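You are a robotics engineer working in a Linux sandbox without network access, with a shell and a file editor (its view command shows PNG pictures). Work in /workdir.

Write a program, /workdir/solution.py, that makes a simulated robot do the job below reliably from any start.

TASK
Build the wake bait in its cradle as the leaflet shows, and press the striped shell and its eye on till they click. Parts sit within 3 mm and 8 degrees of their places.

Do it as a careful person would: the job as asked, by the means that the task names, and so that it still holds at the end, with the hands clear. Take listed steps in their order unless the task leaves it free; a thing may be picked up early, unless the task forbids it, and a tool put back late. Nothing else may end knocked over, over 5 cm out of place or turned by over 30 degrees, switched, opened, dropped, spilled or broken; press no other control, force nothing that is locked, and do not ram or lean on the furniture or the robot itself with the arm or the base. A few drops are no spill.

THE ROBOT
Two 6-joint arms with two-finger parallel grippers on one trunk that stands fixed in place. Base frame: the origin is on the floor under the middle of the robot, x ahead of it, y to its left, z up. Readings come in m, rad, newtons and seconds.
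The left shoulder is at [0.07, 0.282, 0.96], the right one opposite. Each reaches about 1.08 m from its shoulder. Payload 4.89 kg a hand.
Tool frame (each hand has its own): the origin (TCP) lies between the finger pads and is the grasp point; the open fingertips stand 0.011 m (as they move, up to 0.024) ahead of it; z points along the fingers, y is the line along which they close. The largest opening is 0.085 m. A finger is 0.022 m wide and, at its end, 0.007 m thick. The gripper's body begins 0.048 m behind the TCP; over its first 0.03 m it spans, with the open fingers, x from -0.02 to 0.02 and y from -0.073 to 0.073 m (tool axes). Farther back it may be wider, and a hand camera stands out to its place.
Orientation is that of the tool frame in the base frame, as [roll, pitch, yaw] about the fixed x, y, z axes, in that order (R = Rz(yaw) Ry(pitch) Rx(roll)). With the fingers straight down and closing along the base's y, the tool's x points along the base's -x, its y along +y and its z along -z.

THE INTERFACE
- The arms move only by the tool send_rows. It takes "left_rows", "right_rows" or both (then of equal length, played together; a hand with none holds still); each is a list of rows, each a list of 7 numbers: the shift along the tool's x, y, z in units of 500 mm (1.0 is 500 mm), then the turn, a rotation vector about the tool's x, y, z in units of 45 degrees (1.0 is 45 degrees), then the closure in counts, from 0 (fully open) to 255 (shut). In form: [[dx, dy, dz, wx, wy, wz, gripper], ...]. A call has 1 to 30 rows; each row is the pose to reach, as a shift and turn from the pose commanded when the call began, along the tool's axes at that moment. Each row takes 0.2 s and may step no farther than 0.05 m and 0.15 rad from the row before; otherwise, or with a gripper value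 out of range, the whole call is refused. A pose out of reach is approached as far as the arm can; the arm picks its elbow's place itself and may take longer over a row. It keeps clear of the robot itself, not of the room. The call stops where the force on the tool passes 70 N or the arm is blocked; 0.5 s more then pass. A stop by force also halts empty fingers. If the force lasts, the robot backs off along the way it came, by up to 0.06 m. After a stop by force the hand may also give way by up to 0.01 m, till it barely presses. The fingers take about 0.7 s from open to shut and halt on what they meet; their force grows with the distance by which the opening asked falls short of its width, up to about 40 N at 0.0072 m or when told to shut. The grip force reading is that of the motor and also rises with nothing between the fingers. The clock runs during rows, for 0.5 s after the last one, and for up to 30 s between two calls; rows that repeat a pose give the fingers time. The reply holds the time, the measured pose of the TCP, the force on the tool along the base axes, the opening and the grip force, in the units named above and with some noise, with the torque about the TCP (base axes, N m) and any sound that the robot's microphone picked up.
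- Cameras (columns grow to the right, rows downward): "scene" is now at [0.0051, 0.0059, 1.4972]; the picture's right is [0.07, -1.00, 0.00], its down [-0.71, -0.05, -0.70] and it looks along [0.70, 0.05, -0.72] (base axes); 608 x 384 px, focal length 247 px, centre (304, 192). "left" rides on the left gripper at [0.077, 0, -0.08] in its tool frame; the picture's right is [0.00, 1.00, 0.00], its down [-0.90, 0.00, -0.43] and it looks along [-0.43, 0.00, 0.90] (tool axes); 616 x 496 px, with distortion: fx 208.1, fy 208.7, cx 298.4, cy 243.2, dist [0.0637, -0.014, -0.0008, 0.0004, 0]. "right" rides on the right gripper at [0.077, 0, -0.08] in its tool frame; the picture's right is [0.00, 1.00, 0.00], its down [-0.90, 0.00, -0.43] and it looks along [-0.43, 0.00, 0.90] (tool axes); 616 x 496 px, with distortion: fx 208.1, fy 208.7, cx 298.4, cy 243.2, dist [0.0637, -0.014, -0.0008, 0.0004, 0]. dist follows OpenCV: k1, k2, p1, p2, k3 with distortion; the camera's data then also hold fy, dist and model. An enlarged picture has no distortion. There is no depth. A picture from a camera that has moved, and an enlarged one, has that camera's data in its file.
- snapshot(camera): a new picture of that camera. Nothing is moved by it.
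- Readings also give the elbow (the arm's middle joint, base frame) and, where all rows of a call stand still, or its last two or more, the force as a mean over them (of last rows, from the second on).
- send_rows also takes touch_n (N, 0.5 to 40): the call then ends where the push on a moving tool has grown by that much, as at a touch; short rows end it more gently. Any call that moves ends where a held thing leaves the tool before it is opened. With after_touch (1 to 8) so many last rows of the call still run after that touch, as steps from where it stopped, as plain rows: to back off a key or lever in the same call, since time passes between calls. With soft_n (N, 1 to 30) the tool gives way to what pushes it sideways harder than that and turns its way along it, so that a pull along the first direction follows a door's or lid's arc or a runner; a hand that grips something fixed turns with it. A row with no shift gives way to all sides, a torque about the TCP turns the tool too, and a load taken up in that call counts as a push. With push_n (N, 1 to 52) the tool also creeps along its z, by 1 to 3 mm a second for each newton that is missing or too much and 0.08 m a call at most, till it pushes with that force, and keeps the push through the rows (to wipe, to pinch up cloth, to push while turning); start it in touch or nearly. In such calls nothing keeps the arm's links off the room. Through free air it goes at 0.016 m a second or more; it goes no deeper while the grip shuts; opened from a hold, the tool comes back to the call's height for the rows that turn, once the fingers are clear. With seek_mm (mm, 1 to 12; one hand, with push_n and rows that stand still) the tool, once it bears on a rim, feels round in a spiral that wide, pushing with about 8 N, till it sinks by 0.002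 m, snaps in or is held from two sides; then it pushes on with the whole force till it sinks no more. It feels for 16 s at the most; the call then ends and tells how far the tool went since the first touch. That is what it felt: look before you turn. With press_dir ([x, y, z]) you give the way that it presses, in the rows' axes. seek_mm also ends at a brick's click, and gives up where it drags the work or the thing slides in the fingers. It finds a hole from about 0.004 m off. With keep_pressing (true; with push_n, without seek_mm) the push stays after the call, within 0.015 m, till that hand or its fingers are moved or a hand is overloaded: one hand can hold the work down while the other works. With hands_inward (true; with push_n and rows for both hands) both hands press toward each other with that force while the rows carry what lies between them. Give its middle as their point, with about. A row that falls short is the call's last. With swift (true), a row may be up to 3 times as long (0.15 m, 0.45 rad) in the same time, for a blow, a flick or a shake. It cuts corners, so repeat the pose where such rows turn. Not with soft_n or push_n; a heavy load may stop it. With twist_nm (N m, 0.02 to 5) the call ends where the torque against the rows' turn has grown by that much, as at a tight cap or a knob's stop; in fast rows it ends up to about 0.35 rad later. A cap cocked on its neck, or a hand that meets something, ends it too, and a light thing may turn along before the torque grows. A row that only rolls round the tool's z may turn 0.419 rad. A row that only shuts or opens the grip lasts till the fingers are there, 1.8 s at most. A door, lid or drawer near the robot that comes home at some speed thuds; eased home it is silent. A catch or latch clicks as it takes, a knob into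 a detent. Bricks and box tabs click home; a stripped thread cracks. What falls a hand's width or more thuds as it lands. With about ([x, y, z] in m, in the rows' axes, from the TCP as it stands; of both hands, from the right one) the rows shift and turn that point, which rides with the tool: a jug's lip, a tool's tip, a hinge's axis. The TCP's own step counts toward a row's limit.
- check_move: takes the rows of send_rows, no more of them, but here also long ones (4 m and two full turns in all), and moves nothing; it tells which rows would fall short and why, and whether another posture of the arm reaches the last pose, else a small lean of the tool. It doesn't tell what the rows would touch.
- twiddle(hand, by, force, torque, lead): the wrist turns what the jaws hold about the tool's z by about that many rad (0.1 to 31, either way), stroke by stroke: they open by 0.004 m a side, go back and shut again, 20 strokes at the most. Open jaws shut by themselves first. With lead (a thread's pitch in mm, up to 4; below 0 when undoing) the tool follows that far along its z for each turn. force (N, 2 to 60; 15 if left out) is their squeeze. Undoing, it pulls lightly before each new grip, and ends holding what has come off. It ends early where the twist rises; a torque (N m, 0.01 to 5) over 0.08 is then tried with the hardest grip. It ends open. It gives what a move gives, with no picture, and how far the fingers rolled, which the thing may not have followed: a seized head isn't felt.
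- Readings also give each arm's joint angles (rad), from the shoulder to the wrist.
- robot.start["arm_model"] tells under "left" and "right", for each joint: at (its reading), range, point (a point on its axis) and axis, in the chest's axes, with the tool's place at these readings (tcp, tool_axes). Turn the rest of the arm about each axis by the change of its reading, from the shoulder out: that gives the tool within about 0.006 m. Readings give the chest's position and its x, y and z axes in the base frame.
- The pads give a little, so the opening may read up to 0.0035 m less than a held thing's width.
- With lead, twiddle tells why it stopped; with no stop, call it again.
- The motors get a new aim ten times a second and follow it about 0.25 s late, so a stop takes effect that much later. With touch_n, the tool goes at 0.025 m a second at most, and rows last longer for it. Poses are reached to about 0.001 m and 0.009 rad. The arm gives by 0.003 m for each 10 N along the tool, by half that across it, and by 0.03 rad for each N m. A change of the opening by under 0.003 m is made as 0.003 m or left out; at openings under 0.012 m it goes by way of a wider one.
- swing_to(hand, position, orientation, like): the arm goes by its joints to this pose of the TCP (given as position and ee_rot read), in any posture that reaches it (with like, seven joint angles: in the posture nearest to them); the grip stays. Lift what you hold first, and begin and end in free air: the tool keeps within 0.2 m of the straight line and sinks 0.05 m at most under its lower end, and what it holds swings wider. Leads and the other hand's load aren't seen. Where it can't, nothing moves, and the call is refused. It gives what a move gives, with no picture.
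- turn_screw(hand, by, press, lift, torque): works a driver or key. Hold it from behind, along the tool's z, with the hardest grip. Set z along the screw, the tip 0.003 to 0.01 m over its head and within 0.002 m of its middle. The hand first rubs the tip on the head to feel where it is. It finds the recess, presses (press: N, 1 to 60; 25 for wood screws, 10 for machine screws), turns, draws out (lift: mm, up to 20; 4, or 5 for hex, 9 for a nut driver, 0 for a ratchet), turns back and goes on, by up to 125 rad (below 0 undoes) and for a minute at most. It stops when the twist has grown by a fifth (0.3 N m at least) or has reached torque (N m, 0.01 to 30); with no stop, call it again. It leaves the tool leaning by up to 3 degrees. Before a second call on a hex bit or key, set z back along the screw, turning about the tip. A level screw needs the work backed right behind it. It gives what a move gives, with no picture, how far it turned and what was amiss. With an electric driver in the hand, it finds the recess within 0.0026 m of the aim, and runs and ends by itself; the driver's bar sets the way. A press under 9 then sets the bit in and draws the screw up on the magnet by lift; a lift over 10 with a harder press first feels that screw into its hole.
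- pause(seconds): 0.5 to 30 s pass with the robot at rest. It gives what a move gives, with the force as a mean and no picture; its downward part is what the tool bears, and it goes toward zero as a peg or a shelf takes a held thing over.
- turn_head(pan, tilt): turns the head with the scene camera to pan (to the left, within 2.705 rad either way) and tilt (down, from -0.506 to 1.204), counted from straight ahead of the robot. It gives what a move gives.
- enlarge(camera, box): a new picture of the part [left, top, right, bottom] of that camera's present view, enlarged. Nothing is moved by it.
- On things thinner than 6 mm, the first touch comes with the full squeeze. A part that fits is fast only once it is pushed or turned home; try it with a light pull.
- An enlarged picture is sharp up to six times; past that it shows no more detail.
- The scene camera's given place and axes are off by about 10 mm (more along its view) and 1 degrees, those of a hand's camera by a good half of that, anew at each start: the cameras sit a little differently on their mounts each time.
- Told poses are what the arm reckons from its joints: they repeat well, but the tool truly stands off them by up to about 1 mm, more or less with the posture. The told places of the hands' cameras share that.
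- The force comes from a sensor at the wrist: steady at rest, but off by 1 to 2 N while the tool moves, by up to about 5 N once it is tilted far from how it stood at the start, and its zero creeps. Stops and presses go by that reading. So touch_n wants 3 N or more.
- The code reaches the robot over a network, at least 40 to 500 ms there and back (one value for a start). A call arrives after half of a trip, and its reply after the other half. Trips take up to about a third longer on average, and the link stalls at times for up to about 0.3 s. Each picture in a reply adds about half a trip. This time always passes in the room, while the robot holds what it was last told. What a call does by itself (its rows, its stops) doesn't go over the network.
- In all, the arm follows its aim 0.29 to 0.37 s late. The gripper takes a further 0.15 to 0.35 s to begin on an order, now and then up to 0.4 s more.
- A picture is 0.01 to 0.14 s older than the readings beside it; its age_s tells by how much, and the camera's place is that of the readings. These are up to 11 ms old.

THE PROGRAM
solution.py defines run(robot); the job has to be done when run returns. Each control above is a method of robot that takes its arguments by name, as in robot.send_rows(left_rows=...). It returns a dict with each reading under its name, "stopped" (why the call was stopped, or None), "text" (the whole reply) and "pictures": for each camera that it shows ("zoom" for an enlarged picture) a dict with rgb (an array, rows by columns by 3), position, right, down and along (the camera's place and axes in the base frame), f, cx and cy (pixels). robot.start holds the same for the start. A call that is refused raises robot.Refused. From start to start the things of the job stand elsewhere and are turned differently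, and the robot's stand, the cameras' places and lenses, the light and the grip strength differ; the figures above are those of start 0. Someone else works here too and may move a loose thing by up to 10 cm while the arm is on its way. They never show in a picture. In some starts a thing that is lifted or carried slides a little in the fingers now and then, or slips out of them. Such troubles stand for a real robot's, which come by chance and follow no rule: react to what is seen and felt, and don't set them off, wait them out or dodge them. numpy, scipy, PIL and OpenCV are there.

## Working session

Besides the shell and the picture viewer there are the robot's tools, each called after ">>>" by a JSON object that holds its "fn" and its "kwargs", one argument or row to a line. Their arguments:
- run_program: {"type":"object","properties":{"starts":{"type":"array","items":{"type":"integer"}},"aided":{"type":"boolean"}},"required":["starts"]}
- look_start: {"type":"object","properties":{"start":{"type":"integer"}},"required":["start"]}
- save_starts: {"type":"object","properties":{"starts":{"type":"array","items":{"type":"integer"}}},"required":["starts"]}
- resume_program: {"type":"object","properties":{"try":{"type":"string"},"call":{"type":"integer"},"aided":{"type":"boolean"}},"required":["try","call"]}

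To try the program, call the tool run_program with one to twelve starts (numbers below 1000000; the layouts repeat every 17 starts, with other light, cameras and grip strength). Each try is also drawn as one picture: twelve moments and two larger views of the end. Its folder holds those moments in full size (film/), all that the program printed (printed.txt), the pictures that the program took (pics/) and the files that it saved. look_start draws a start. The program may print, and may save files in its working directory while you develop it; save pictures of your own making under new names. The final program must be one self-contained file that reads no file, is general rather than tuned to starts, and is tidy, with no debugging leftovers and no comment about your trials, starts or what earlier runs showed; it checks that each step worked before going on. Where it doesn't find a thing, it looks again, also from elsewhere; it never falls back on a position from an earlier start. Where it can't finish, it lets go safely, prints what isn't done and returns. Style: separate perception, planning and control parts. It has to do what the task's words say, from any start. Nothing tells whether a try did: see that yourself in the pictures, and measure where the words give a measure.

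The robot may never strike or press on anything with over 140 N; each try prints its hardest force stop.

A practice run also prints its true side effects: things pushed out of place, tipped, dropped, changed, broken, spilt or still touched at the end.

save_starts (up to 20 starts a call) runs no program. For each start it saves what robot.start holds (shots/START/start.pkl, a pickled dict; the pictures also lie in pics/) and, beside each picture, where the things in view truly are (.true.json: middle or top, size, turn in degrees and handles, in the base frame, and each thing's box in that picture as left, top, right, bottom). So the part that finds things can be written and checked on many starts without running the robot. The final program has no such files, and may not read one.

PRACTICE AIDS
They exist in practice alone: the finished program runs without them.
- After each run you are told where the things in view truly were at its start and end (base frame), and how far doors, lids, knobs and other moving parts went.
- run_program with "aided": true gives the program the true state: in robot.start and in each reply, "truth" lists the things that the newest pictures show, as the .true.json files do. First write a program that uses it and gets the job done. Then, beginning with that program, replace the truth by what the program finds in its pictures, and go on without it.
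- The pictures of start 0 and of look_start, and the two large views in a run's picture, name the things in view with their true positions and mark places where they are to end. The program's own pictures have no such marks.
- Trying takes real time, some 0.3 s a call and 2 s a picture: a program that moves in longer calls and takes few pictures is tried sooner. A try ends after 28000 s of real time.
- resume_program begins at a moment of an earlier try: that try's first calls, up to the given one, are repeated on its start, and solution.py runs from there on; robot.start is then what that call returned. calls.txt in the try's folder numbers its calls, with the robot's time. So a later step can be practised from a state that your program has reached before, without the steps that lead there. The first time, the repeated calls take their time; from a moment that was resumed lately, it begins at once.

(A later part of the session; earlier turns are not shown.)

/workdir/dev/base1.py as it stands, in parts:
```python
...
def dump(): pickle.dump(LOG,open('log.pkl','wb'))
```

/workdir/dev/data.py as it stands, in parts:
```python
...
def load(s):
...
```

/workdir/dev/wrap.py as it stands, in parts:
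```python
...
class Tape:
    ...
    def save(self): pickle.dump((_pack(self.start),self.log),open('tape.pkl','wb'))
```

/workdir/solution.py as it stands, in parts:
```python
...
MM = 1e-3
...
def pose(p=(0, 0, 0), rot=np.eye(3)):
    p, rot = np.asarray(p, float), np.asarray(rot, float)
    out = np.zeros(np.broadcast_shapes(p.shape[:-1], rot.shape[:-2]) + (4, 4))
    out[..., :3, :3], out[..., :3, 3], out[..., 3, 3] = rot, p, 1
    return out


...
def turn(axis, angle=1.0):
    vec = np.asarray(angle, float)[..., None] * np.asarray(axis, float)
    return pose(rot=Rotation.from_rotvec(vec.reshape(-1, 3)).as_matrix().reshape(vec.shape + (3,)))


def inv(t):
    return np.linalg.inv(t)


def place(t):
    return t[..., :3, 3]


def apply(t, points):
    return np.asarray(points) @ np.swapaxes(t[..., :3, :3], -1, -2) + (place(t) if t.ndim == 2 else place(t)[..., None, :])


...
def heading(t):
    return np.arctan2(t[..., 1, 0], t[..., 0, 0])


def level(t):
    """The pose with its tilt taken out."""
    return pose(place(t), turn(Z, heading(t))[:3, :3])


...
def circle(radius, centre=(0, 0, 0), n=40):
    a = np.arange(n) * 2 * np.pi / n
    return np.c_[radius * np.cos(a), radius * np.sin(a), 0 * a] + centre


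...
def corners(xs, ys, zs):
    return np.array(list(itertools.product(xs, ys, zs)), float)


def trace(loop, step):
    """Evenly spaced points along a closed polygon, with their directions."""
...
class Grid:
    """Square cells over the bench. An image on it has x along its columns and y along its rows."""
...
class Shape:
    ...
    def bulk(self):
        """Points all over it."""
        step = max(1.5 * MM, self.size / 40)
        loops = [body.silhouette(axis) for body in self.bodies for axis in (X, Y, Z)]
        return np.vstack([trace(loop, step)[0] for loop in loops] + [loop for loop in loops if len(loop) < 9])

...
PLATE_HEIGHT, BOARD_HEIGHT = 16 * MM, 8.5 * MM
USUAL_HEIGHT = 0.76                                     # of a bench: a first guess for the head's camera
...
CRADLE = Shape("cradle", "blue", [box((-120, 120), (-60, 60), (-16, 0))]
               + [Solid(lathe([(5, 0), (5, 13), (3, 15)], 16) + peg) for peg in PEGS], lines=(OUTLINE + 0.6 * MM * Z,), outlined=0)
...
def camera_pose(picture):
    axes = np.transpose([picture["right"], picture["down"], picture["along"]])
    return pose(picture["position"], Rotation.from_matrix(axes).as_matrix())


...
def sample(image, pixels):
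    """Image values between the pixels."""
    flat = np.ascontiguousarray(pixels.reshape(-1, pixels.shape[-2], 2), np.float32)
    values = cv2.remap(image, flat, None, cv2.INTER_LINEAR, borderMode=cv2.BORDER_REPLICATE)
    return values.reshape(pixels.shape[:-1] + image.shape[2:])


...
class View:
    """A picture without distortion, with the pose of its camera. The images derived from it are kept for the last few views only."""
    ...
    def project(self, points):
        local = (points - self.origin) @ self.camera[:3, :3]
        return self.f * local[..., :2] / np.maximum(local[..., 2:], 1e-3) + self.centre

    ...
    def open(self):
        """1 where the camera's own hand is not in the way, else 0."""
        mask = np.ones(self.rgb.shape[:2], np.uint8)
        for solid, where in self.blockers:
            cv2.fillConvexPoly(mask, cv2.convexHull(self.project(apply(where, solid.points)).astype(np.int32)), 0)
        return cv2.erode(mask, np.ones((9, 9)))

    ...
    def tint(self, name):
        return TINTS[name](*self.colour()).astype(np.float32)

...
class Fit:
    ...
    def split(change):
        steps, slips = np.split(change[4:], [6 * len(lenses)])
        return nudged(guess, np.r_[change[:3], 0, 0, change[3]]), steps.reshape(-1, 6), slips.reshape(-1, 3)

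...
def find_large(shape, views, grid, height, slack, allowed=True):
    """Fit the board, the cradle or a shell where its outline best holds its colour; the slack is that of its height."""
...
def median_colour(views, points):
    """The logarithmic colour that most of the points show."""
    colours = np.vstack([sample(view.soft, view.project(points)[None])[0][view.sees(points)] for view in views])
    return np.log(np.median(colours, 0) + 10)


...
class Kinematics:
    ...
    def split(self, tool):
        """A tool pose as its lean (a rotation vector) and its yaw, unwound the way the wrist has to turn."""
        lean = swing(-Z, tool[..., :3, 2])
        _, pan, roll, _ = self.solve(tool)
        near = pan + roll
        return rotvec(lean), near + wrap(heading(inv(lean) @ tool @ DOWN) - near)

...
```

View /workdir/dev/m.png

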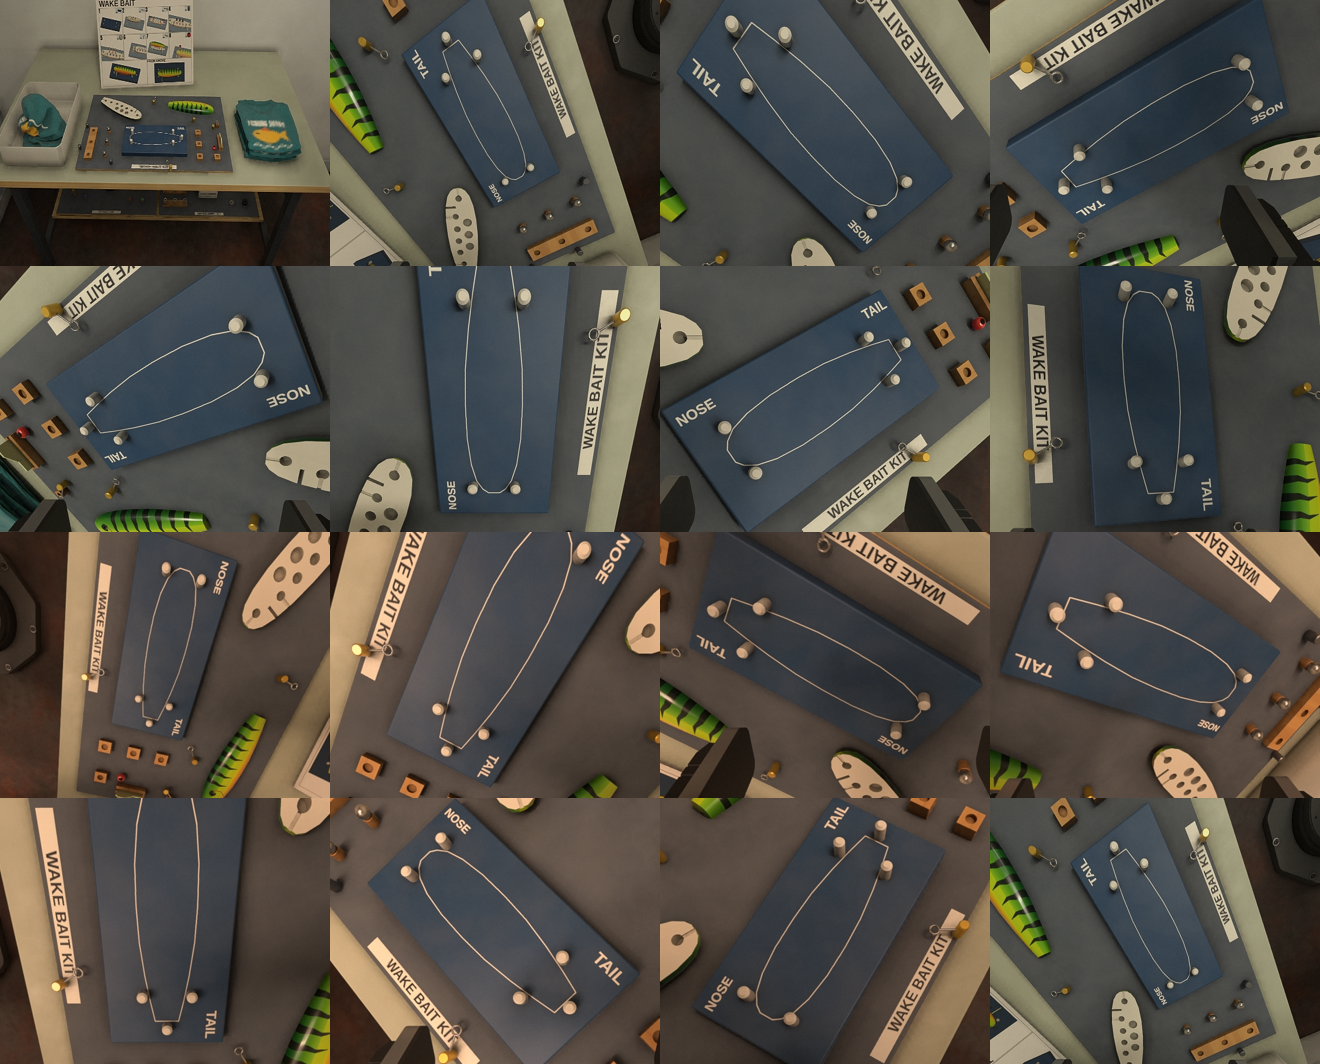

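```bash
cd /workdir; cat dev/plib.py | head -60; cat > dev/picload.py <<'E'
import json,glob,numpy as np
from PIL import Image
def load_pic(f):
    c=json.load(open(f[:-4]+'.json')); c['rgb']=np.array(Image.open(f).convert('RGB')); return c
def pics(run): return sorted(glob.glob(f'/workdir/runs/{run}/pics/*_zoom.png'),key=lambda f:int(f.split('/')[-1].split('_')[0]))
E
python3 - <<'E'
import sys; sys.path[:0]=['/workdir','/workdir/dev']
from solution import *; from picload import *
cr=pose([0.786,0.025,0.7645])@turn(Z,-np.pi/2)
for f in pics('036_start104')[:15]:
    v=View(load_pic(f))
    pts=apply(cr,corners(np.linspace(-.05,.05,5),(-0.01,0.01),(0,)))
    c=median_colour([v],pts); ring=apply(cr,trace(corners((-0.14, 0.14), (-0.08, 0.08), (-PLATE_HEIGHT,))[[0, 2, 3, 1]],5*MM)[0]); b=median_colour([v],ring)
    fd=find_large(CRADLE,[v],Grid(place(cr),0.3,2*MM),0.7645,20)
    print(f[-12:],'cradle a,b',(c[0]-c[1]).round(2),(c[1]-c[2]).round(2),'board',(b[0]-b[1]).round(2),(b[1]-b[2]).round(2),'tint',sample(v.tint('blue'),v.project(pts)[None]).mean().round(2),round(fd.support,2))
E
```

```text
"""planner helpers on top of lib.py"""
exec(open('/workdir/dev/lib.py').read())
HOMES=[pose([0.42,s*0.45,1.08])@DOWN for s in(1,-1)]
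def kins(s):
    d=pickle.load(open(f'/workdir/shots/{s%17}/start.pkl','rb')); return [Kinematics(d['arm_model'][h],np.array(d['chest position'])) for h in('left','right')]
def rkins(run):
    d=next(stream(f'/workdir/runs/{run}/tape.pkl')); return [Kinematics(d['arm_model'][h],np.array(d['chest position'])) for h in('left','right')]
def bench_at(run,n):
    """the bench as recorded at the last record up to call n"""
    fixed=last=None
    for r in stream(f'/workdir/runs/{run}/log.pkl'):
        if r['n']>n: break
        if r['what']=='sweep': fixed=r['after']['fixed']
        else: last=r['bench']
    b=mkbench(dict(last,fixed=fixed))
    for p in b.loose:
        if p.shape is BALL: b.loose.remove(p); b.add(p)
    return b
def say(r):
    if r is None or r.pick is None: return 'NONE'
    L=lambda st:'lean %d/%d yaw %d o%d'%(np.degrees(np.arcsin(st.tool[2,0])),np.degrees(np.arcsin(st.tool[2,1])),np.degrees(heading(st.tool@DOWN)),st.opening*1e3)
    h=place(inv(r.pick.tool)@r.pick.part)*1e3
    t='LR'[r.hand]+' w%.0f '%(r.pick.width*1e3)+L(r.pick)+' u%.0f v%.0f'%(h[0],tip_reach(r.pick.width)*1e3-h[2])
    if r.put: t+=' put '+L(r.put)
    elif r.handover: t+=' HANDOVER %d'%(np.degrees(angle_between(r.handover[0].tool[:3,2],r.handover[1].tool[:3,2])))
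    else: t+=' LIFT'
    return t
def near(b,xy): return min(b.loose,key=lambda p:np.linalg.norm(place(p.pose)[:2]*1e3-xy))
def hmap(b,c=None,half=0.08,sc=4):
    h=b.heights()-b.table; im=cv2.applyColorMap((np.sqrt(h.clip(0,.12)/.12)*255).astype(np.uint8),cv2.COLORMAP_TURBO)[...,::-1]
    if c is not None: r,k=b.grid.index(c); n=int(half*1e3); im=cv2.resize(im[max(r-n,0):r+n,max(k-n,0):k+n],None,fx=sc,fy=sc,interpolation=0)
    return np.ascontiguousarray(im.transpose(1,0,2)[::-1,::-1])
005_zoom.png cradle a,b -0.24 -0.17 board 0.02 0.05 tint 0.9 0.95
008_zoom.png cradle a,b -0.17 -0.12 board -0.01 0.04 tint 0.68 1.0
010_zoom.png cradle a,b -0.17 -0.13 board -0.01 0.04 tint 0.72 1.0
013_zoom.png cradle a,b -0.24 -0.16 board -0.01 0.05 tint 0.95 1.0
015_zoom.png cradle a,b -0.22 -0.16 board -0.01 0.04 tint 1.0 1.0
018_zoom.png cradle a,b -0.17 -0.12 board -0.01 0.04 tint 0.69 1.0
020_zoom.png cradle a,b -0.15 -0.13 board -0.01 0.04 tint 0.67 1.0
025_zoom.png cradle a,b -0.25 -0.16 board -0.0 0.05 tint 0.99 1.0
029_zoom.png cradle a,b -0.02 -0.07 board 0.15 0.12 tint 0.0 0.1
032_zoom.png cradle a,b -0.03 -0.07 board 0.15 0.12 tint 0.0 0.12
034_zoom.png cradle a,b -0.07 -0.08 board 0.15 0.12 tint 0.02 0.06
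037_zoom.png cradle a,b -0.1 -0.1 board 0.15 0.07 tint 0.13 0.57
040_zoom.png cradle a,b -0.03 -0.05 board 0.15 0.12 tint 0.0 0.08
042_zoom.png cradle a,b -0.06 -0.08 board 0.14 0.1 tint 0.03 0.06
047_zoom.png cradle a,b -0.07 -0.09 board 0.13 0.07 tint 0.0 0.07
```

```bash
cd /workdir; python3 - <<'E'
import sys; sys.path[:0]=['/workdir','/workdir/dev']
from picload import *
fs=pics('036_start111'); print(len(fs),[f[-12:-9] for f in fs[:110]])
E
sed -n 60,130p runs/036_start111/calls.txt | tr '\n' ';'
```

```text
312 ['005', '007', '010', '012', '015', '017', '020', '022', '027', '031', '034', '037', '039', '042', '044', '050', '052', '058', '060', '063', '065', '067', '070', '072', '074', '077', '079', '081', '084', '086', '088', '092', '095', '097', '101', '103', '105', '108', '110', '112', '115', '117', '119', '122', '124', '126', '129', '132', '135', '137', '139', '141', '143', '146', '148', '150', '152', '154', '156', '159', '161', '163', '165', '167', '169', '172', '174', '176', '179', '185', '189', '192', '194', '196', '198', '200', '202', '205', '207', '209', '211', '213', '215', '217', '219', '222', '224', '227', '230', '232', '234', '237', '239', '242', '244', '246', '248', '251', '253', '255', '257', '260', '262', '264', '266', '268', '270', '272', '274', '276']
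60 123.1 s enlarge;61 125.2 s send_rows;62 125.3 s enlarge;63 127.4 s send_rows;64 127.5 s enlarge;65 129.6 s send_rows;66 129.7 s enlarge;67 132.1 s send_rows;68 132.1 s enlarge;69 134.2 s send_rows;70 134.3 s enlarge;71 139.8 s send_rows;72 145.4 s send_rows;73 145.5 s enlarge;74 177.5 s send_rows;75 177.8 s enlarge;76 180.3 s send_rows;77 180.4 s enlarge;78 184.0 s send_rows;79 187.2 s send_rows;80 187.3 s enlarge;81 193.5 s send_rows;82 193.5 s enlarge;83 195.9 s send_rows;84 196.0 s enlarge;85 200.8 s send_rows;86 200.8 s enlarge;87 208.1 s send_rows;88 208.2 s enlarge;89 210.4 s send_rows;90 210.5 s enlarge;91 213.9 s send_rows;92 214.0 s enlarge;93 219.0 s send_rows;94 219.1 s enlarge;95 221.7 s send_rows;96 221.8 s enlarge;97 225.2 s send_rows;98 225.3 s enlarge;99 230.1 s send_rows;100 230.2 s enlarge;101 232.4 s send_rows;102 232.5 s enlarge;103 238.1 s send_rows;104 238.2 s enlarge;105 245.1 s send_rows;106 249.3 s send_rows;107 249.4 s enlarge;108 252.3 s send_rows;109 252.4 s enlarge;110 254.7 s send_rows;111 254.7 s enlarge;112 258.8 s send_rows;113 258.9 s enlarge;114 262.1 s send_rows;115 262.2 s enlarge;116 264.8 s send_rows;117 264.9 s enlarge;118 268.8 s send_rows;119 268.9 s enlarge;120 271.7 s send_rows;121 271.7 s enlarge;122 274.4 s send_rows;123 274.4 s enlarge;124 277.6 s send_rows;125 277.7 s enlarge;126 280.1 s send_rows;127 280.1 s enlarge;128 282.7 s send_rows;129 282.8 s enlarge;130 286.0 s send_rows;
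```

```bash
cd /workdir; python3 - <<'E'
import sys; sys.path[:0]=['/workdir','/workdir/dev']
from picload import *
import cv2
fs=pics('036_start111')
sel=[f for f in fs if 174<=int(f[-12:-9])<=240][:24]
W=Image.new('RGB',(1500,201*4))
for i,f in enumerate(sel):
    m=np.array(Image.open(f).convert('RGB').resize((250,201))); cv2.putText(m,f[-12:-9],(3,14),0,.5,(255,255,0),1); W.paste(Image.fromarray(m),(250*(i%6),201*(i//6)))
W.save('dev/m.png')
E
```

```text
(no output)
```

View /workdir/dev/m.png

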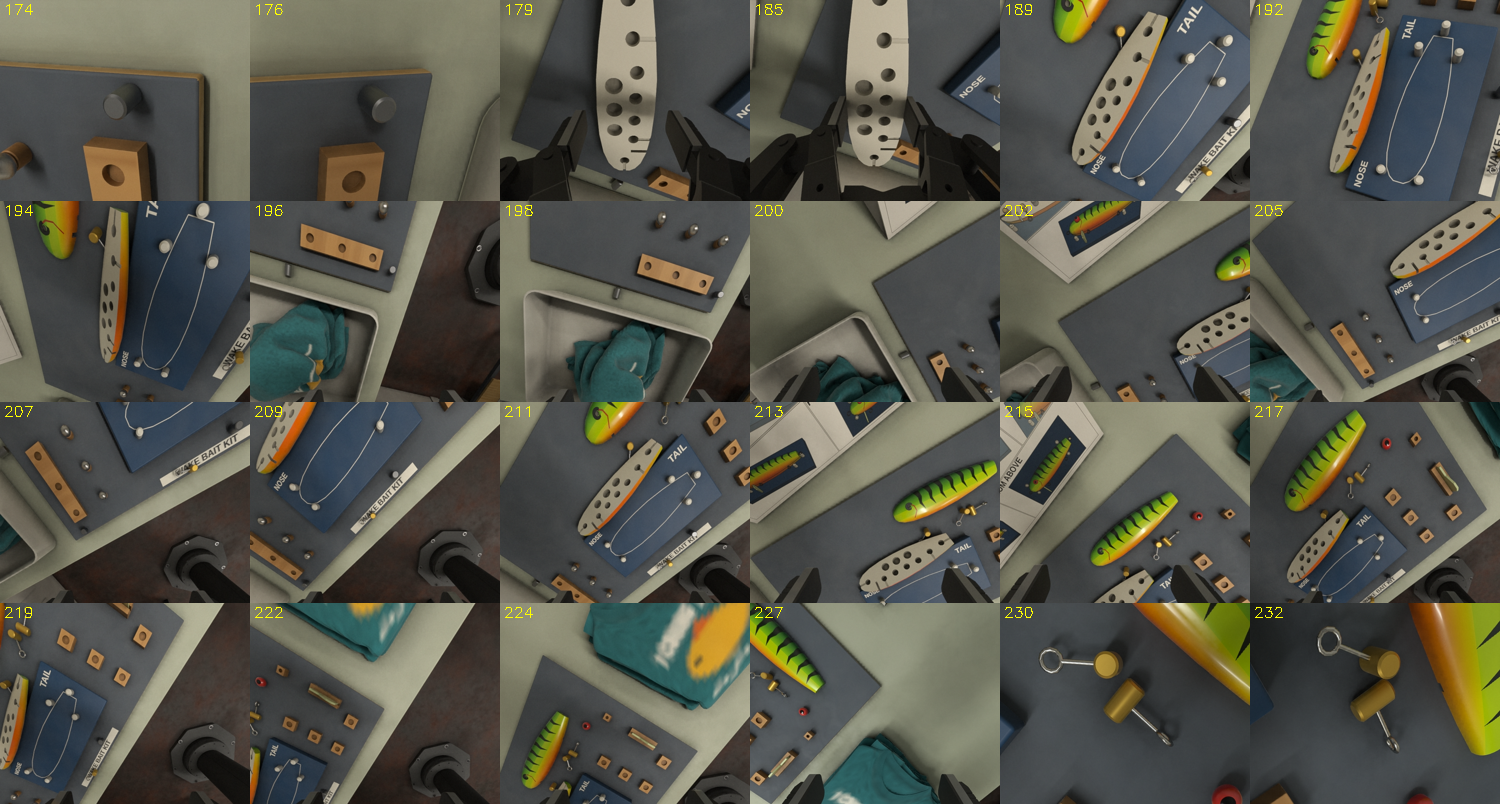

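>>> {"fn": "save_starts", "kwargs": {
  "starts": [200,201,202,203,204,205,206,207,208,209,210,211,212,213,214,215,216,217,218,219]
}}

```text
shots/200: start.pkl, pics/000_scene.true.json, pics/000_right.true.json, pics/000_left.true.json
shots/201: start.pkl, pics/000_scene.true.json, pics/000_right.true.json, pics/000_left.true.json
shots/202: start.pkl, pics/000_scene.true.json, pics/000_right.true.json, pics/000_left.true.json
shots/203: start.pkl, pics/000_scene.true.json, pics/000_right.true.json, pics/000_left.true.json
shots/204: start.pkl, pics/000_scene.true.json, pics/000_right.true.json, pics/000_left.true.json
shots/205: start.pkl, pics/000_scene.true.json, pics/000_right.true.json, pics/000_left.true.json
shots/206: start.pkl, pics/000_scene.true.json, pics/000_right.true.json, pics/000_left.true.json
shots/207: start.pkl, pics/000_scene.true.json, pics/000_right.true.json, pics/000_left.true.json
shots/208: start.pkl, pics/000_scene.true.json, pics/000_right.true.json, pics/000_left.true.json
shots/209: start.pkl, pics/000_scene.true.json, pics/000_right.true.json, pics/000_left.true.json
shots/210: start.pkl, pics/000_scene.true.json, pics/000_right.true.json, pics/000_left.true.json
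shots/211: start.pkl, pics/000_scene.true.json, pics/000_right.true.json, pics/000_left.true.json
shots/212: start.pkl, pics/000_scene.true.json, pics/000_right.true.json, pics/000_left.true.json
shots/213: start.pkl, pics/000_scene.true.json, pics/000_right.true.json, pics/000_left.true.json
shots/214: start.pkl, pics/000_scene.true.json, pics/000_right.true.json, pics/000_left.true.json
shots/215: start.pkl, pics/000_scene.true.json, pics/000_right.true.json, pics/000_left.true.json
shots/216: start.pkl, pics/000_scene.true.json, pics/000_right.true.json, pics/000_left.true.json
shots/217: start.pkl, pics/000_scene.true.json, pics/000_right.true.json, pics/000_left.true.json
shots/218: start.pkl, pics/000_scene.true.json, pics/000_right.true.json, pics/000_left.true.json
shots/219: start.pkl, pics/000_scene.true.json, pics/000_right.true.json, pics/000_left.true.json
```

>>> {"fn": "save_starts", "kwargs": {
  "starts": [220,221,222,223,224,225,226,227,228,229,230,231,232,233,234,235,236,237,238,239]
}}

```text
shots/220: start.pkl, pics/000_scene.true.json, pics/000_right.true.json, pics/000_left.true.json
shots/221: start.pkl, pics/000_scene.true.json, pics/000_right.true.json, pics/000_left.true.json
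shots/222: start.pkl, pics/000_scene.true.json, pics/000_right.true.json, pics/000_left.true.json
shots/223: start.pkl, pics/000_scene.true.json, pics/000_right.true.json, pics/000_left.true.json
shots/224: start.pkl, pics/000_scene.true.json, pics/000_right.true.json, pics/000_left.true.json
shots/225: start.pkl, pics/000_scene.true.json, pics/000_right.true.json, pics/000_left.true.json
shots/226: start.pkl, pics/000_scene.true.json, pics/000_right.true.json, pics/000_left.true.json
shots/227: start.pkl, pics/000_scene.true.json, pics/000_right.true.json, pics/000_left.true.json
shots/228: start.pkl, pics/000_scene.true.json, pics/000_right.true.json, pics/000_left.true.json
shots/229: start.pkl, pics/000_scene.true.json, pics/000_right.true.json, pics/000_left.true.json
shots/230: start.pkl, pics/000_scene.true.json, pics/000_right.true.json, pics/000_left.true.json
shots/231: start.pkl, pics/000_scene.true.json, pics/000_right.true.json, pics/000_left.true.json
shots/232: start.pkl, pics/000_scene.true.json, pics/000_right.true.json, pics/000_left.true.json
shots/233: start.pkl, pics/000_scene.true.json, pics/000_right.true.json, pics/000_left.true.json
shots/234: start.pkl, pics/000_scene.true.json, pics/000_right.true.json, pics/000_left.true.json
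shots/235: start.pkl, pics/000_scene.true.json, pics/000_right.true.json, pics/000_left.true.json
shots/236: start.pkl, pics/000_scene.true.json, pics/000_right.true.json, pics/000_left.true.json
shots/237: start.pkl, pics/000_scene.true.json, pics/000_right.true.json, pics/000_left.true.json
shots/238: start.pkl, pics/000_scene.true.json, pics/000_right.true.json, pics/000_left.true.json
shots/239: start.pkl, pics/000_scene.true.json, pics/000_right.true.json, pics/000_left.true.json
```

>>> {"fn": "save_starts", "kwargs": {
  "starts": [240,241,242,243,244,245,246,247,248,249,250,251,252,253,254,255,256,257,258,259]
}}

```text
shots/240: start.pkl, pics/000_scene.true.json, pics/000_right.true.json, pics/000_left.true.json
shots/241: start.pkl, pics/000_scene.true.json, pics/000_right.true.json, pics/000_left.true.json
shots/242: start.pkl, pics/000_scene.true.json, pics/000_right.true.json, pics/000_left.true.json
shots/243: start.pkl, pics/000_scene.true.json, pics/000_right.true.json, pics/000_left.true.json
shots/244: start.pkl, pics/000_scene.true.json, pics/000_right.true.json, pics/000_left.true.json
shots/245: start.pkl, pics/000_scene.true.json, pics/000_right.true.json, pics/000_left.true.json
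shots/246: start.pkl, pics/000_scene.true.json, pics/000_right.true.json, pics/000_left.true.json
shots/247: start.pkl, pics/000_scene.true.json, pics/000_right.true.json, pics/000_left.true.json
shots/248: start.pkl, pics/000_scene.true.json, pics/000_right.true.json, pics/000_left.true.json
shots/249: start.pkl, pics/000_scene.true.json, pics/000_right.true.json, pics/000_left.true.json
shots/250: start.pkl, pics/000_scene.true.json, pics/000_right.true.json, pics/000_left.true.json
shots/251: start.pkl, pics/000_scene.true.json, pics/000_right.true.json, pics/000_left.true.json
shots/252: start.pkl, pics/000_scene.true.json, pics/000_right.true.json, pics/000_left.true.json
shots/253: start.pkl, pics/000_scene.true.json, pics/000_right.true.json, pics/000_left.true.json
shots/254: start.pkl, pics/000_scene.true.json, pics/000_right.true.json, pics/000_left.true.json
shots/255: start.pkl, pics/000_scene.true.json, pics/000_right.true.json, pics/000_left.true.json
shots/256: start.pkl, pics/000_scene.true.json, pics/000_right.true.json, pics/000_left.true.json
shots/257: start.pkl, pics/000_scene.true.json, pics/000_right.true.json, pics/000_left.true.json
shots/258: start.pkl, pics/000_scene.true.json, pics/000_right.true.json, pics/000_left.true.json
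shots/259: start.pkl, pics/000_scene.true.json, pics/000_right.true.json, pics/000_left.true.json
```

```bash
cd /workdir; cat > dev/casts.py <<'E'
import sys,pickle,glob,json; sys.path[:0]=['/workdir','/workdir/dev']
from solution import *
def rawproj(p,pts):
    c=camera_pose(p); L=apply(inv(c),pts); fl=L[:,:2]/L[:,2:]; s=(fl**2).sum(1,keepdims=True); d=p.get('dist',[0,0])
    return fl*(1+d[0]*s+d[1]*s*s)*[p['f'],p.get('fy',p['f'])]+[p['cx'],p['cy']]
rows=[]
for d in sorted(glob.glob('/workdir/shots/*'),key=lambda d:int(d.split('/')[-1])):
    s=pickle.load(open(d+'/start.pkl','rb')); t=json.load(open(d+'/pics/000_scene.true.json'))
    th=t if isinstance(t,list) else t.get('things',t)
    c=[x for x in th if 'cradle' in x['name']][0]
    at=pose([*c['middle'][:2],0.7645])@turn(Z,np.radians(c.get('turn',c.get('turned',0))))
    inner=apply(at,corners(np.linspace(-.05,.05,9),(-0.01,0,0.01),(0,)))
    ring=apply(at,trace(corners((-0.15, 0.15), (-0.09, 0.09), (-PLATE_HEIGHT,))[[0, 2, 3, 1]],5*MM)[0])
    for cam,p in s['pictures'].items():
        def col(pts):
            px=rawproj(p,pts); ok=((px>2)&(px<np.array(p['rgb'].shape[1::-1])-3)).all(1)
            if ok.mean()<0.6: return np.full(3,np.nan)
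            c=np.log(np.median(sample(p['rgb'].astype('f4'),px[ok][None])[0],0)+10); return np.array([c[0]-c[1],c[1]-c[2],c[1]])
        rows.append((d.split('/')[-1],cam,*col(inner),*col(ring)))
pickle.dump(rows,open('/workdir/dev/casts.pkl','wb'))
for cam in('scene','left','right'):
    A=np.array([r[2:] for r in rows if r[1]==cam]); A=A[np.isfinite(A).all(1)]
    print(cam,len(A)); 
    for n,v in(('cradle a+b',A[:,0]+A[:,1]),('cradle b',A[:,1]),('board a',A[:,3]),('board b',A[:,4]),('board G',np.exp(A[:,5])-10),('rel a+b',A[:,0]+A[:,1]-A[:,3]-A[:,4]),('rel b',A[:,1]-A[:,4]),('rel light',A[:,2]-A[:,5])):
        print('  ',n,np.percentile(v,[0,3,10,50,90,97,100]).round(2))
print(sorted([(round(r[2]+r[3],2),r[0],r[1]) for r in rows if np.isfinite(r[2])])[-14:])
print(sorted([(round(r[5]+r[6],2),r[0],r[1]) for r in rows if np.isfinite(r[5])])[:8])
print(sorted([(round(np.exp(r[7])-10),r[0],r[1]) for r in rows if np.isfinite(r[5])])[:8])
print(sorted([(round(np.exp(r[7])-10),r[0],r[1]) for r in rows if np.isfinite(r[5])])[-8:])
E
head -c 600 shots/200/pics/000_scene.true.json; python3 dev/casts.py
```

```text
{"time_s": 0.0, "things": [{"name": "lure cradle", "centre": [0.736, 0.025, 0.764], "size": [0.24, 0.12, 0.031], "yaw": -90.0, "tilt": 0, "foot_top_z": [0.749, 0.78], "box": [258, 185, 325, 211]}, {"name": "pocketed lure shell", "centre": [0.887, 0.206, 0.758], "size": [0.19, 0.053, 0.018], "yaw": 97.0, "tilt": 2, "foot_top_z": [0.748, 0.767], "box": [224, 165, 271, 176]}, {"name": "ballast slug", "centre": [0.632, 0.01, 0.758], "size": [0.011, 0.011, 0.018], "yaw": -45.0, "tilt": 0, "foot_top_z": [0.749, 0.767]}, {"name": "rattle ball", "centre": [0.671, 0.205, 0.767], "size": [0.014, 0.014, Traceback (most recent call last):
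  File "/workdir/dev/casts.py", line 11, in <module>
    at=pose([*c['middle'][:2],0.7645])@turn(Z,np.radians(c.get('turn',c.get('turned',0))))
              ~^^^^^^^^^^
KeyError: 'middle'
```

```bash
cd /workdir; sed -i "s/c\['middle'\]/c['centre']/; s/c.get('turn',c.get('turned',0))/c['yaw']/" dev/casts.py; python3 dev/casts.py
```

```text
scene 77
   cradle a+b [-0.65 -0.61 -0.56 -0.49 -0.39 -0.33 -0.31]
   cradle b [-0.31 -0.3  -0.27 -0.23 -0.18 -0.16 -0.14]
   board a [-0.09 -0.08 -0.05 -0.01  0.04  0.07  0.08]
   board b [-0.12 -0.08 -0.07 -0.02  0.04  0.07  0.09]
   board G [54.31 59.29 62.65 71.5  82.44 89.72 92.81]
   rel a+b [-0.57 -0.53 -0.5  -0.46 -0.41 -0.37 -0.34]
   rel b [-0.29 -0.27 -0.24 -0.21 -0.18 -0.17 -0.15]
   rel light [-0.22 -0.19 -0.18 -0.14 -0.08 -0.07 -0.02]
left 77
   cradle a+b [-0.65 -0.6  -0.57 -0.49 -0.38  0.02  0.21]
   cradle b [-0.3  -0.29 -0.27 -0.23 -0.17  0.01  0.14]
   board a [-0.13 -0.09 -0.06 -0.02  0.02  0.04  0.06]
   board b [-0.14 -0.07 -0.06 -0.02  0.02  0.04  0.13]
   board G [ 64.17  74.07  80.11  96.48 112.   121.95 126.77]
   rel a+b [-0.63 -0.5  -0.48 -0.46 -0.38  0.09  0.17]
   rel b [-0.32 -0.24 -0.23 -0.22 -0.16  0.06  0.12]
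   rel light [-0.87 -0.84 -0.2  -0.15 -0.12 -0.07 -0.02]
right 77
   cradle a+b [-0.67 -0.6  -0.59 -0.51 -0.4   0.07  0.15]
   cradle b [-0.31 -0.29 -0.27 -0.23 -0.16  0.06  0.15]
   board a [-0.14 -0.07 -0.05 -0.02  0.03  0.04  0.05]
   board b [-0.11 -0.07 -0.05 -0.01  0.04  0.07  0.09]
   board G [ 63.09  70.49  75.69  89.08 104.1  120.64 124.93]
   rel a+b [-0.56 -0.56 -0.54 -0.5  -0.42  0.07  0.17]
   rel b [-0.3  -0.28 -0.26 -0.23 -0.14  0.06  0.12]
   rel light [-0.83 -0.71 -0.24 -0.18 -0.12 -0.1  -0.04]
[(np.float32(-0.32), '251', 'left'), (np.float32(-0.32), '253', 'scene'), (np.float32(-0.32), '5', 'right'), (np.float32(-0.31), '256', 'scene'), (np.float32(-0.27), '230', 'right'), (np.float32(-0.18), '206', 'right'), (np.float32(-0.13), '259', 'right'), (np.float32(-0.02), '5', 'left'), (np.float32(0.03), '4', 'left'), (np.float32(0.07), '225', 'left'), (np.float32(0.15), '208', 'right'), (np.float32(0.15), '240', 'right'), (np.float32(0.15), '6', 'right'), (np.float32(0.21), '206', 'left')]
[(np.float32(-0.27), '0', 'left'), (np.float32(-0.25), '212', 'right'), (np.float32(-0.2), '235', 'scene'), (np.float32(-0.19), '205', 'left'), (np.float32(-0.18), '241', 'scene'), (np.float32(-0.15), '235', 'left'), (np.float32(-0.14), '1', 'scene'), (np.float32(-0.14), '237', 'scene')]
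[(54, '204', 'scene'), (59, '3', 'scene'), (59, '6', 'scene'), (60, '9', 'scene'), (61, '224', 'scene'), (61, '228', 'scene'), (62, '203', 'scene'), (63, '209', 'scene')]
[(121, '206', 'left'), (121, '212', 'left'), (122, '252', 'left'), (123, '201', 'right'), (123, '212', 'right'), (125, '252', 'right'), (127, '213', 'left'), (127, '217', 'left')]
```

```bash
cd /workdir; python3 - <<'E'
import sys; sys.path[:0]=['/workdir','/workdir/dev']
from picload import *
a=[Image.open(f'runs/036_start104/pics/000_{c}.png').convert('RGB') for c in('left','right','scene')]
W=Image.new('RGB',(1240,496)); W.paste(a[0],(0,0)); W.paste(a[1],(620,0)); W.save('dev/m.png')
from solution import *
# board colour in the calibration pictures of all kept runs
import re,os
out=[]
for r in sorted(os.listdir('runs')):
    if int(r[:3])<25: continue
    fs=pics(r)
    if len(fs)<15: continue
    v=View(load_pic(fs[0]))
    fd=find_large(CRADLE, [v], Grid((0.8, 0), (0.5, 0.7), 4 * MM), USUAL_HEIGHT, 15)
    if fd.support<.4: print(r,'x'); continue
    ring=apply(level(fd.pose),trace(corners((-0.15, 0.15), (-0.09, 0.09), (-PLATE_HEIGHT,))[[0, 2, 3, 1]],5*MM)[0])
    t=[]
    for f in (fs[0],fs[1],fs[8]):
        b=median_colour([View(load_pic(f))],ring); t+=[b[0]-b[1],b[1]-b[2],np.exp(b[1])-10]
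    print(r,round(fd.support,2),np.round(t,2))
E
```

```text
026_start1 0.98 [-8.000e-02 -3.000e-02  6.754e+01 -2.000e-02 -2.000e-02  6.563e+01
 -6.000e-02 -4.000e-02  6.439e+01]
027_start0 0.97 [ 2.000e-02  3.000e-02  7.240e+01 -3.000e-02 -5.000e-02  7.281e+01
 -3.000e-02 -3.000e-02  7.657e+01]
027_start10 0.94 [-5.000e-02 -5.000e-02  8.209e+01 -6.000e-02 -7.000e-02  8.312e+01
 -7.000e-02 -5.000e-02  7.944e+01]
027_start2 0.96 [-1.000e-02  0.000e+00  7.830e+01 -1.000e-02 -0.000e+00  9.096e+01
  3.000e-02 -1.000e-02  8.303e+01]
027_start3 0.95 [-3.000e-02  6.000e-02  6.984e+01 -5.000e-02 -2.000e-02  7.403e+01
 -1.000e-02  1.000e-02  6.880e+01]
027_start4 0.97 [-2.000e-02 -3.000e-02  7.480e+01 -3.000e-02 -4.000e-02  8.486e+01
 -5.000e-02 -3.000e-02  8.491e+01]
027_start5 0.93 [-2.000e-02 -4.000e-02  7.540e+01 -3.000e-02 -6.000e-02  6.397e+01
 -2.000e-02 -3.000e-02  6.872e+01]
028_start0 0.97 [ 2.000e-02  3.000e-02  7.225e+01 -3.000e-02 -4.000e-02  8.133e+01
 -3.000e-02 -3.000e-02  7.662e+01]
028_start3 0.93 [-3.000e-02  6.000e-02  6.963e+01 -5.000e-02 -3.000e-02  7.402e+01
 -1.000e-02  1.000e-02  6.962e+01]
028_start4 0.97 [-2.000e-02 -3.000e-02  7.433e+01 -3.000e-02 -5.000e-02  8.494e+01
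 -4.000e-02 -3.000e-02  8.500e+01]
028_start5 0.93 [-2.000e-02 -4.000e-02  7.541e+01 -3.000e-02 -6.000e-02  6.397e+01
 -2.000e-02 -3.000e-02  6.888e+01]
028_start7 0.93 [-1.000e-02  1.000e-02  7.697e+01  1.000e-02  2.000e-02  7.259e+01
 -1.000e-02 -0.000e+00  7.722e+01]
028_start8 0.94 [-2.000e-02 -3.000e-02  7.865e+01 -3.000e-02 -3.000e-02  8.614e+01
 -3.000e-02  0.000e+00  7.194e+01]
029_start11 0.91 [-2.000e-02 -3.000e-02  7.137e+01 -3.000e-02 -3.000e-02  7.821e+01
 -2.000e-02 -2.000e-02  7.869e+01]
029_start12 0.98 [-1.000e-02  2.000e-02  7.146e+01 -3.000e-02  3.000e-02  6.806e+01
 -1.000e-02  2.000e-02  8.805e+01]
029_start3 0.95 [-3.000e-02  6.000e-02  6.999e+01 -5.000e-02 -2.000e-02  7.403e+01
 -1.000e-02  1.000e-02  6.739e+01]
029_start5 0.93 [-2.000e-02 -4.000e-02  7.540e+01 -3.000e-02 -6.000e-02  6.357e+01
 -2.000e-02 -3.000e-02  6.822e+01]
029_start6 0.98 [-2.000e-02 -1.000e-02  6.996e+01  1.000e-02 -2.000e-02  7.461e+01
 -2.000e-02  1.000e-02  7.266e+01]
029_start9 0.94 [-2.000e-02 -7.000e-02  6.397e+01 -7.000e-02 -8.000e-02  5.541e+01
 -3.000e-02 -5.000e-02  6.269e+01]
030_start3 0.51 [-2.0000e-02  5.0000e-02  6.7010e+01 -1.5000e-01  1.2700e+00  1.2201e+02
  1.6000e-01  5.7000e-01  6.5640e+01]
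031_start11 0.88 [-2.000e-02 -3.000e-02  7.154e+01 -3.000e-02 -3.000e-02  7.829e+01
 -2.000e-02 -2.000e-02  7.899e+01]
031_start13 0.98 [-3.000e-02  3.000e-02  7.532e+01 -1.000e-02 -5.000e-02  6.272e+01
  0.000e+00  3.000e-02  7.167e+01]
031_start14 0.98 [-7.000e-02 -1.000e-02  7.565e+01 -3.000e-02 -2.000e-02  6.374e+01
 -2.000e-02 -0.000e+00  7.293e+01]
031_start15 0.9 [2.000e-02 2.000e-02 7.504e+01 2.000e-02 1.000e-02 7.445e+01 2.000e-02
 0.000e+00 7.528e+01]
031_start16 0.94 [-6.000e-02 -7.000e-02  8.137e+01 -3.000e-02 -5.000e-02  8.452e+01
 -4.000e-02 -4.000e-02  7.353e+01]
031_start23 0.95 [ 7.000e-02  2.000e-02  6.711e+01  2.000e-02  3.000e-02  6.432e+01
 -1.000e-02 -1.000e-02  7.025e+01]
032_start20 0.97 [ 0.000e+00  1.000e-02  8.751e+01 -2.000e-02 -2.000e-02  7.324e+01
  3.000e-02  1.000e-02  6.797e+01]
032_start22 0.98 [ 6.000e-02  5.000e-02  7.528e+01  2.000e-02  1.000e-02  7.626e+01
 -2.000e-02 -1.000e-02  7.868e+01]
032_start28 0.87 [-2.000e-02 -3.000e-02  6.311e+01  1.000e-02 -1.000e-02  7.459e+01
 -6.000e-02 -5.000e-02  7.119e+01]
032_start32 0.99 [-8.000e-02 -8.000e-02  7.975e+01 -6.000e-02 -1.000e-01  7.610e+01
 -8.000e-02 -9.000e-02  8.556e+01]
032_start33 0.98 [-3.000e-02 -7.000e-02  8.153e+01 -0.000e+00 -1.100e-01  8.741e+01
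 -3.000e-02 -1.200e-01  7.695e+01]
032_start40 x
033_start17 0.97 [-4.000e-02 -5.000e-02  7.906e+01 -6.000e-02 -6.000e-02  7.606e+01
 -6.000e-02 -8.000e-02  8.126e+01]
033_start19 0.89 [-5.0000e-02 -5.0000e-02  7.7170e+01 -7.0000e-02 -4.0000e-02  8.0000e+01
 -5.0000e-02 -2.0000e-02  1.0048e+02]
033_start21 0.97 [-4.000e-02 -6.000e-02  7.560e+01 -3.000e-02 -5.000e-02  9.805e+01
  3.000e-02 -1.000e-02  7.852e+01]
033_start24 0.89 [-5.000e-02 -2.000e-02  8.107e+01 -5.000e-02 -3.000e-02  6.936e+01
 -2.000e-02 -1.000e-02  5.645e+01]
033_start25 0.98 [-5.000e-02 -4.000e-02  8.151e+01 -4.000e-02 -4.000e-02  8.923e+01
 -6.000e-02 -6.000e-02  1.027e+02]
033_start26 0.9 [-1.000e-02 -1.000e-02  6.655e+01 -3.000e-02 -3.000e-02  7.099e+01
 -0.000e+00  0.000e+00  7.819e+01]
033_start27 0.98 [-5.000e-02 -6.000e-02  9.694e+01 -7.000e-02 -4.000e-02  8.604e+01
 -6.000e-02 -4.000e-02  7.858e+01]
033_start37 0.98 [-2.000e-02  0.000e+00  7.995e+01 -4.000e-02 -3.000e-02  8.542e+01
 -1.000e-02 -1.000e-02  8.883e+01]
034_start18 0.97 [ 0.000e+00 -1.000e-02  7.818e+01  2.000e-02  2.000e-02  9.257e+01
  3.000e-02  5.000e-02  9.182e+01]
034_start25 0.98 [-5.0000e-02 -4.0000e-02  8.1450e+01 -4.0000e-02 -4.0000e-02  8.9430e+01
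 -6.0000e-02 -6.0000e-02  1.0258e+02]
034_start29 0.86 [ 2.000e-02  2.000e-02  7.360e+01  2.000e-02  3.000e-02  7.420e+01
 -2.000e-02  0.000e+00  8.138e+01]
034_start30 0.97 [-3.000e-02 -3.000e-02  7.097e+01 -3.000e-02 -4.000e-02  7.228e+01
 -2.000e-02 -3.000e-02  7.480e+01]
034_start31 0.96 [-2.000e-02 -0.000e+00  6.663e+01 -5.000e-02 -1.000e-02  6.981e+01
 -9.000e-02 -5.000e-02  6.823e+01]
034_start37 0.98 [-2.000e-02  0.000e+00  7.995e+01 -4.000e-02 -4.000e-02  8.520e+01
 -1.000e-02 -1.000e-02  8.860e+01]
035_start102 0.98 [-9.000e-02 -9.000e-02  9.308e+01 -4.000e-02 -9.000e-02  8.531e+01
 -3.000e-02 -8.000e-02  8.887e+01]
035_start105 0.92 [ 2.000e-02  4.000e-02  6.795e+01 -4.000e-02 -3.000e-02  7.509e+01
 -2.000e-02 -3.000e-02  6.216e+01]
035_start106 0.97 [-0.000e+00 -0.000e+00  9.610e+01 -1.000e-02 -3.000e-02  9.003e+01
 -1.000e-02 -1.000e-02  8.021e+01]
035_start107 0.93 [-1.000e-02 -0.000e+00  8.271e+01 -2.000e-02 -3.000e-02  7.841e+01
 -1.000e-02 -2.000e-02  6.570e+01]
035_start112 0.86 [-5.000e-02 -3.000e-02  5.933e+01 -2.000e-02 -4.000e-02  6.782e+01
  0.000e+00 -1.000e-02  7.414e+01]
035_start115 0.98 [-2.000e-02 -1.000e-02  8.665e+01 -2.000e-02 -2.000e-02  8.635e+01
  0.000e+00 -1.000e-02  8.062e+01]
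036_start103 0.84 [-0.000e+00 -4.000e-02  6.749e+01 -4.000e-02 -6.000e-02  7.015e+01
 -4.000e-02 -4.000e-02  7.814e+01]
036_start104 0.95 [ 0.000e+00  4.000e-02  6.917e+01 -1.000e-02  4.000e-02  7.345e+01
  1.600e-01  1.200e-01  7.332e+01]
036_start108 0.92 [-2.000e-02 -2.000e-02  8.132e+01 -2.000e-02 -0.000e+00  8.162e+01
  3.000e-02  2.000e-02  8.380e+01]
036_start109 0.98 [-3.000e-02 -5.000e-02  8.401e+01 -3.000e-02 -6.000e-02  8.539e+01
 -1.000e-01 -7.000e-02  9.279e+01]
036_start110 0.94 [-3.000e-02 -0.000e+00  7.034e+01 -2.000e-02  1.000e-02  6.600e+01
 -4.000e-02 -1.000e-02  6.852e+01]
036_start111 x
```

View /workdir/dev/m.png

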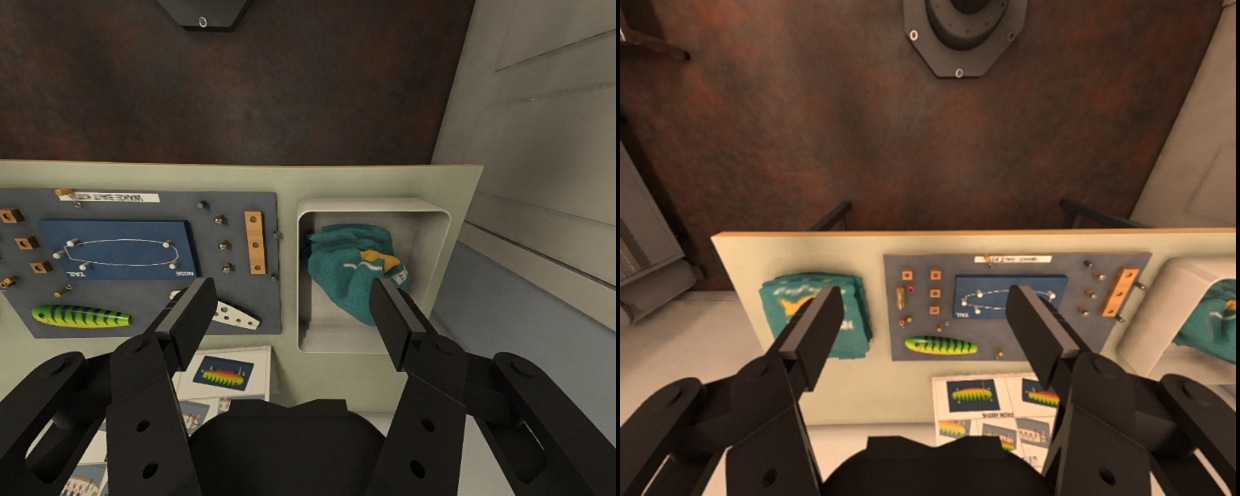

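```bash
cd /workdir; python3 - <<'E'
import sys; sys.path[:0]=['/workdir','/workdir/dev']
from picload import *
from solution import *
W=Image.new('RGB',(1240,800))
for j,r in enumerate(('036_start111','032_start40')):
  for i,f in enumerate(pics(r)[:2]):
    p=load_pic(f); v=View(p); fd=find_large(CRADLE, [v], Grid((0.8, 0), (0.5, 0.7), 4 * MM), USUAL_HEIGHT, 15); print(r,p['rgb'].shape,fd.support,place(fd.pose).round(3),np.degrees(heading(fd.pose)))
    im=p['rgb'].copy(); 
    for q in v.project(apply(fd.pose,CRADLE.bulk[::2])): cv2.circle(im,tuple(q.round().astype(int)),0,(255,0,0))
    W.paste(Image.fromarray(im).resize((620,400)),(620*i,400*j))
W.save('dev/m.png')
E
```

```text
036_start111 (384, 608, 3) 0.15140199661254883 [0.793 0.078 0.757] 82.31781218992742
036_start111 (384, 608, 3) 0.9881423115730286 [0.796 0.077 0.776] -89.73017900190497
032_start40 (384, 608, 3) 0.12991999089717865 [0.784 0.052 0.758] -94.36209131782996
032_start40 (384, 608, 3) 0.9855092167854309 [0.781 0.048 0.769] -90.45632688235693
```

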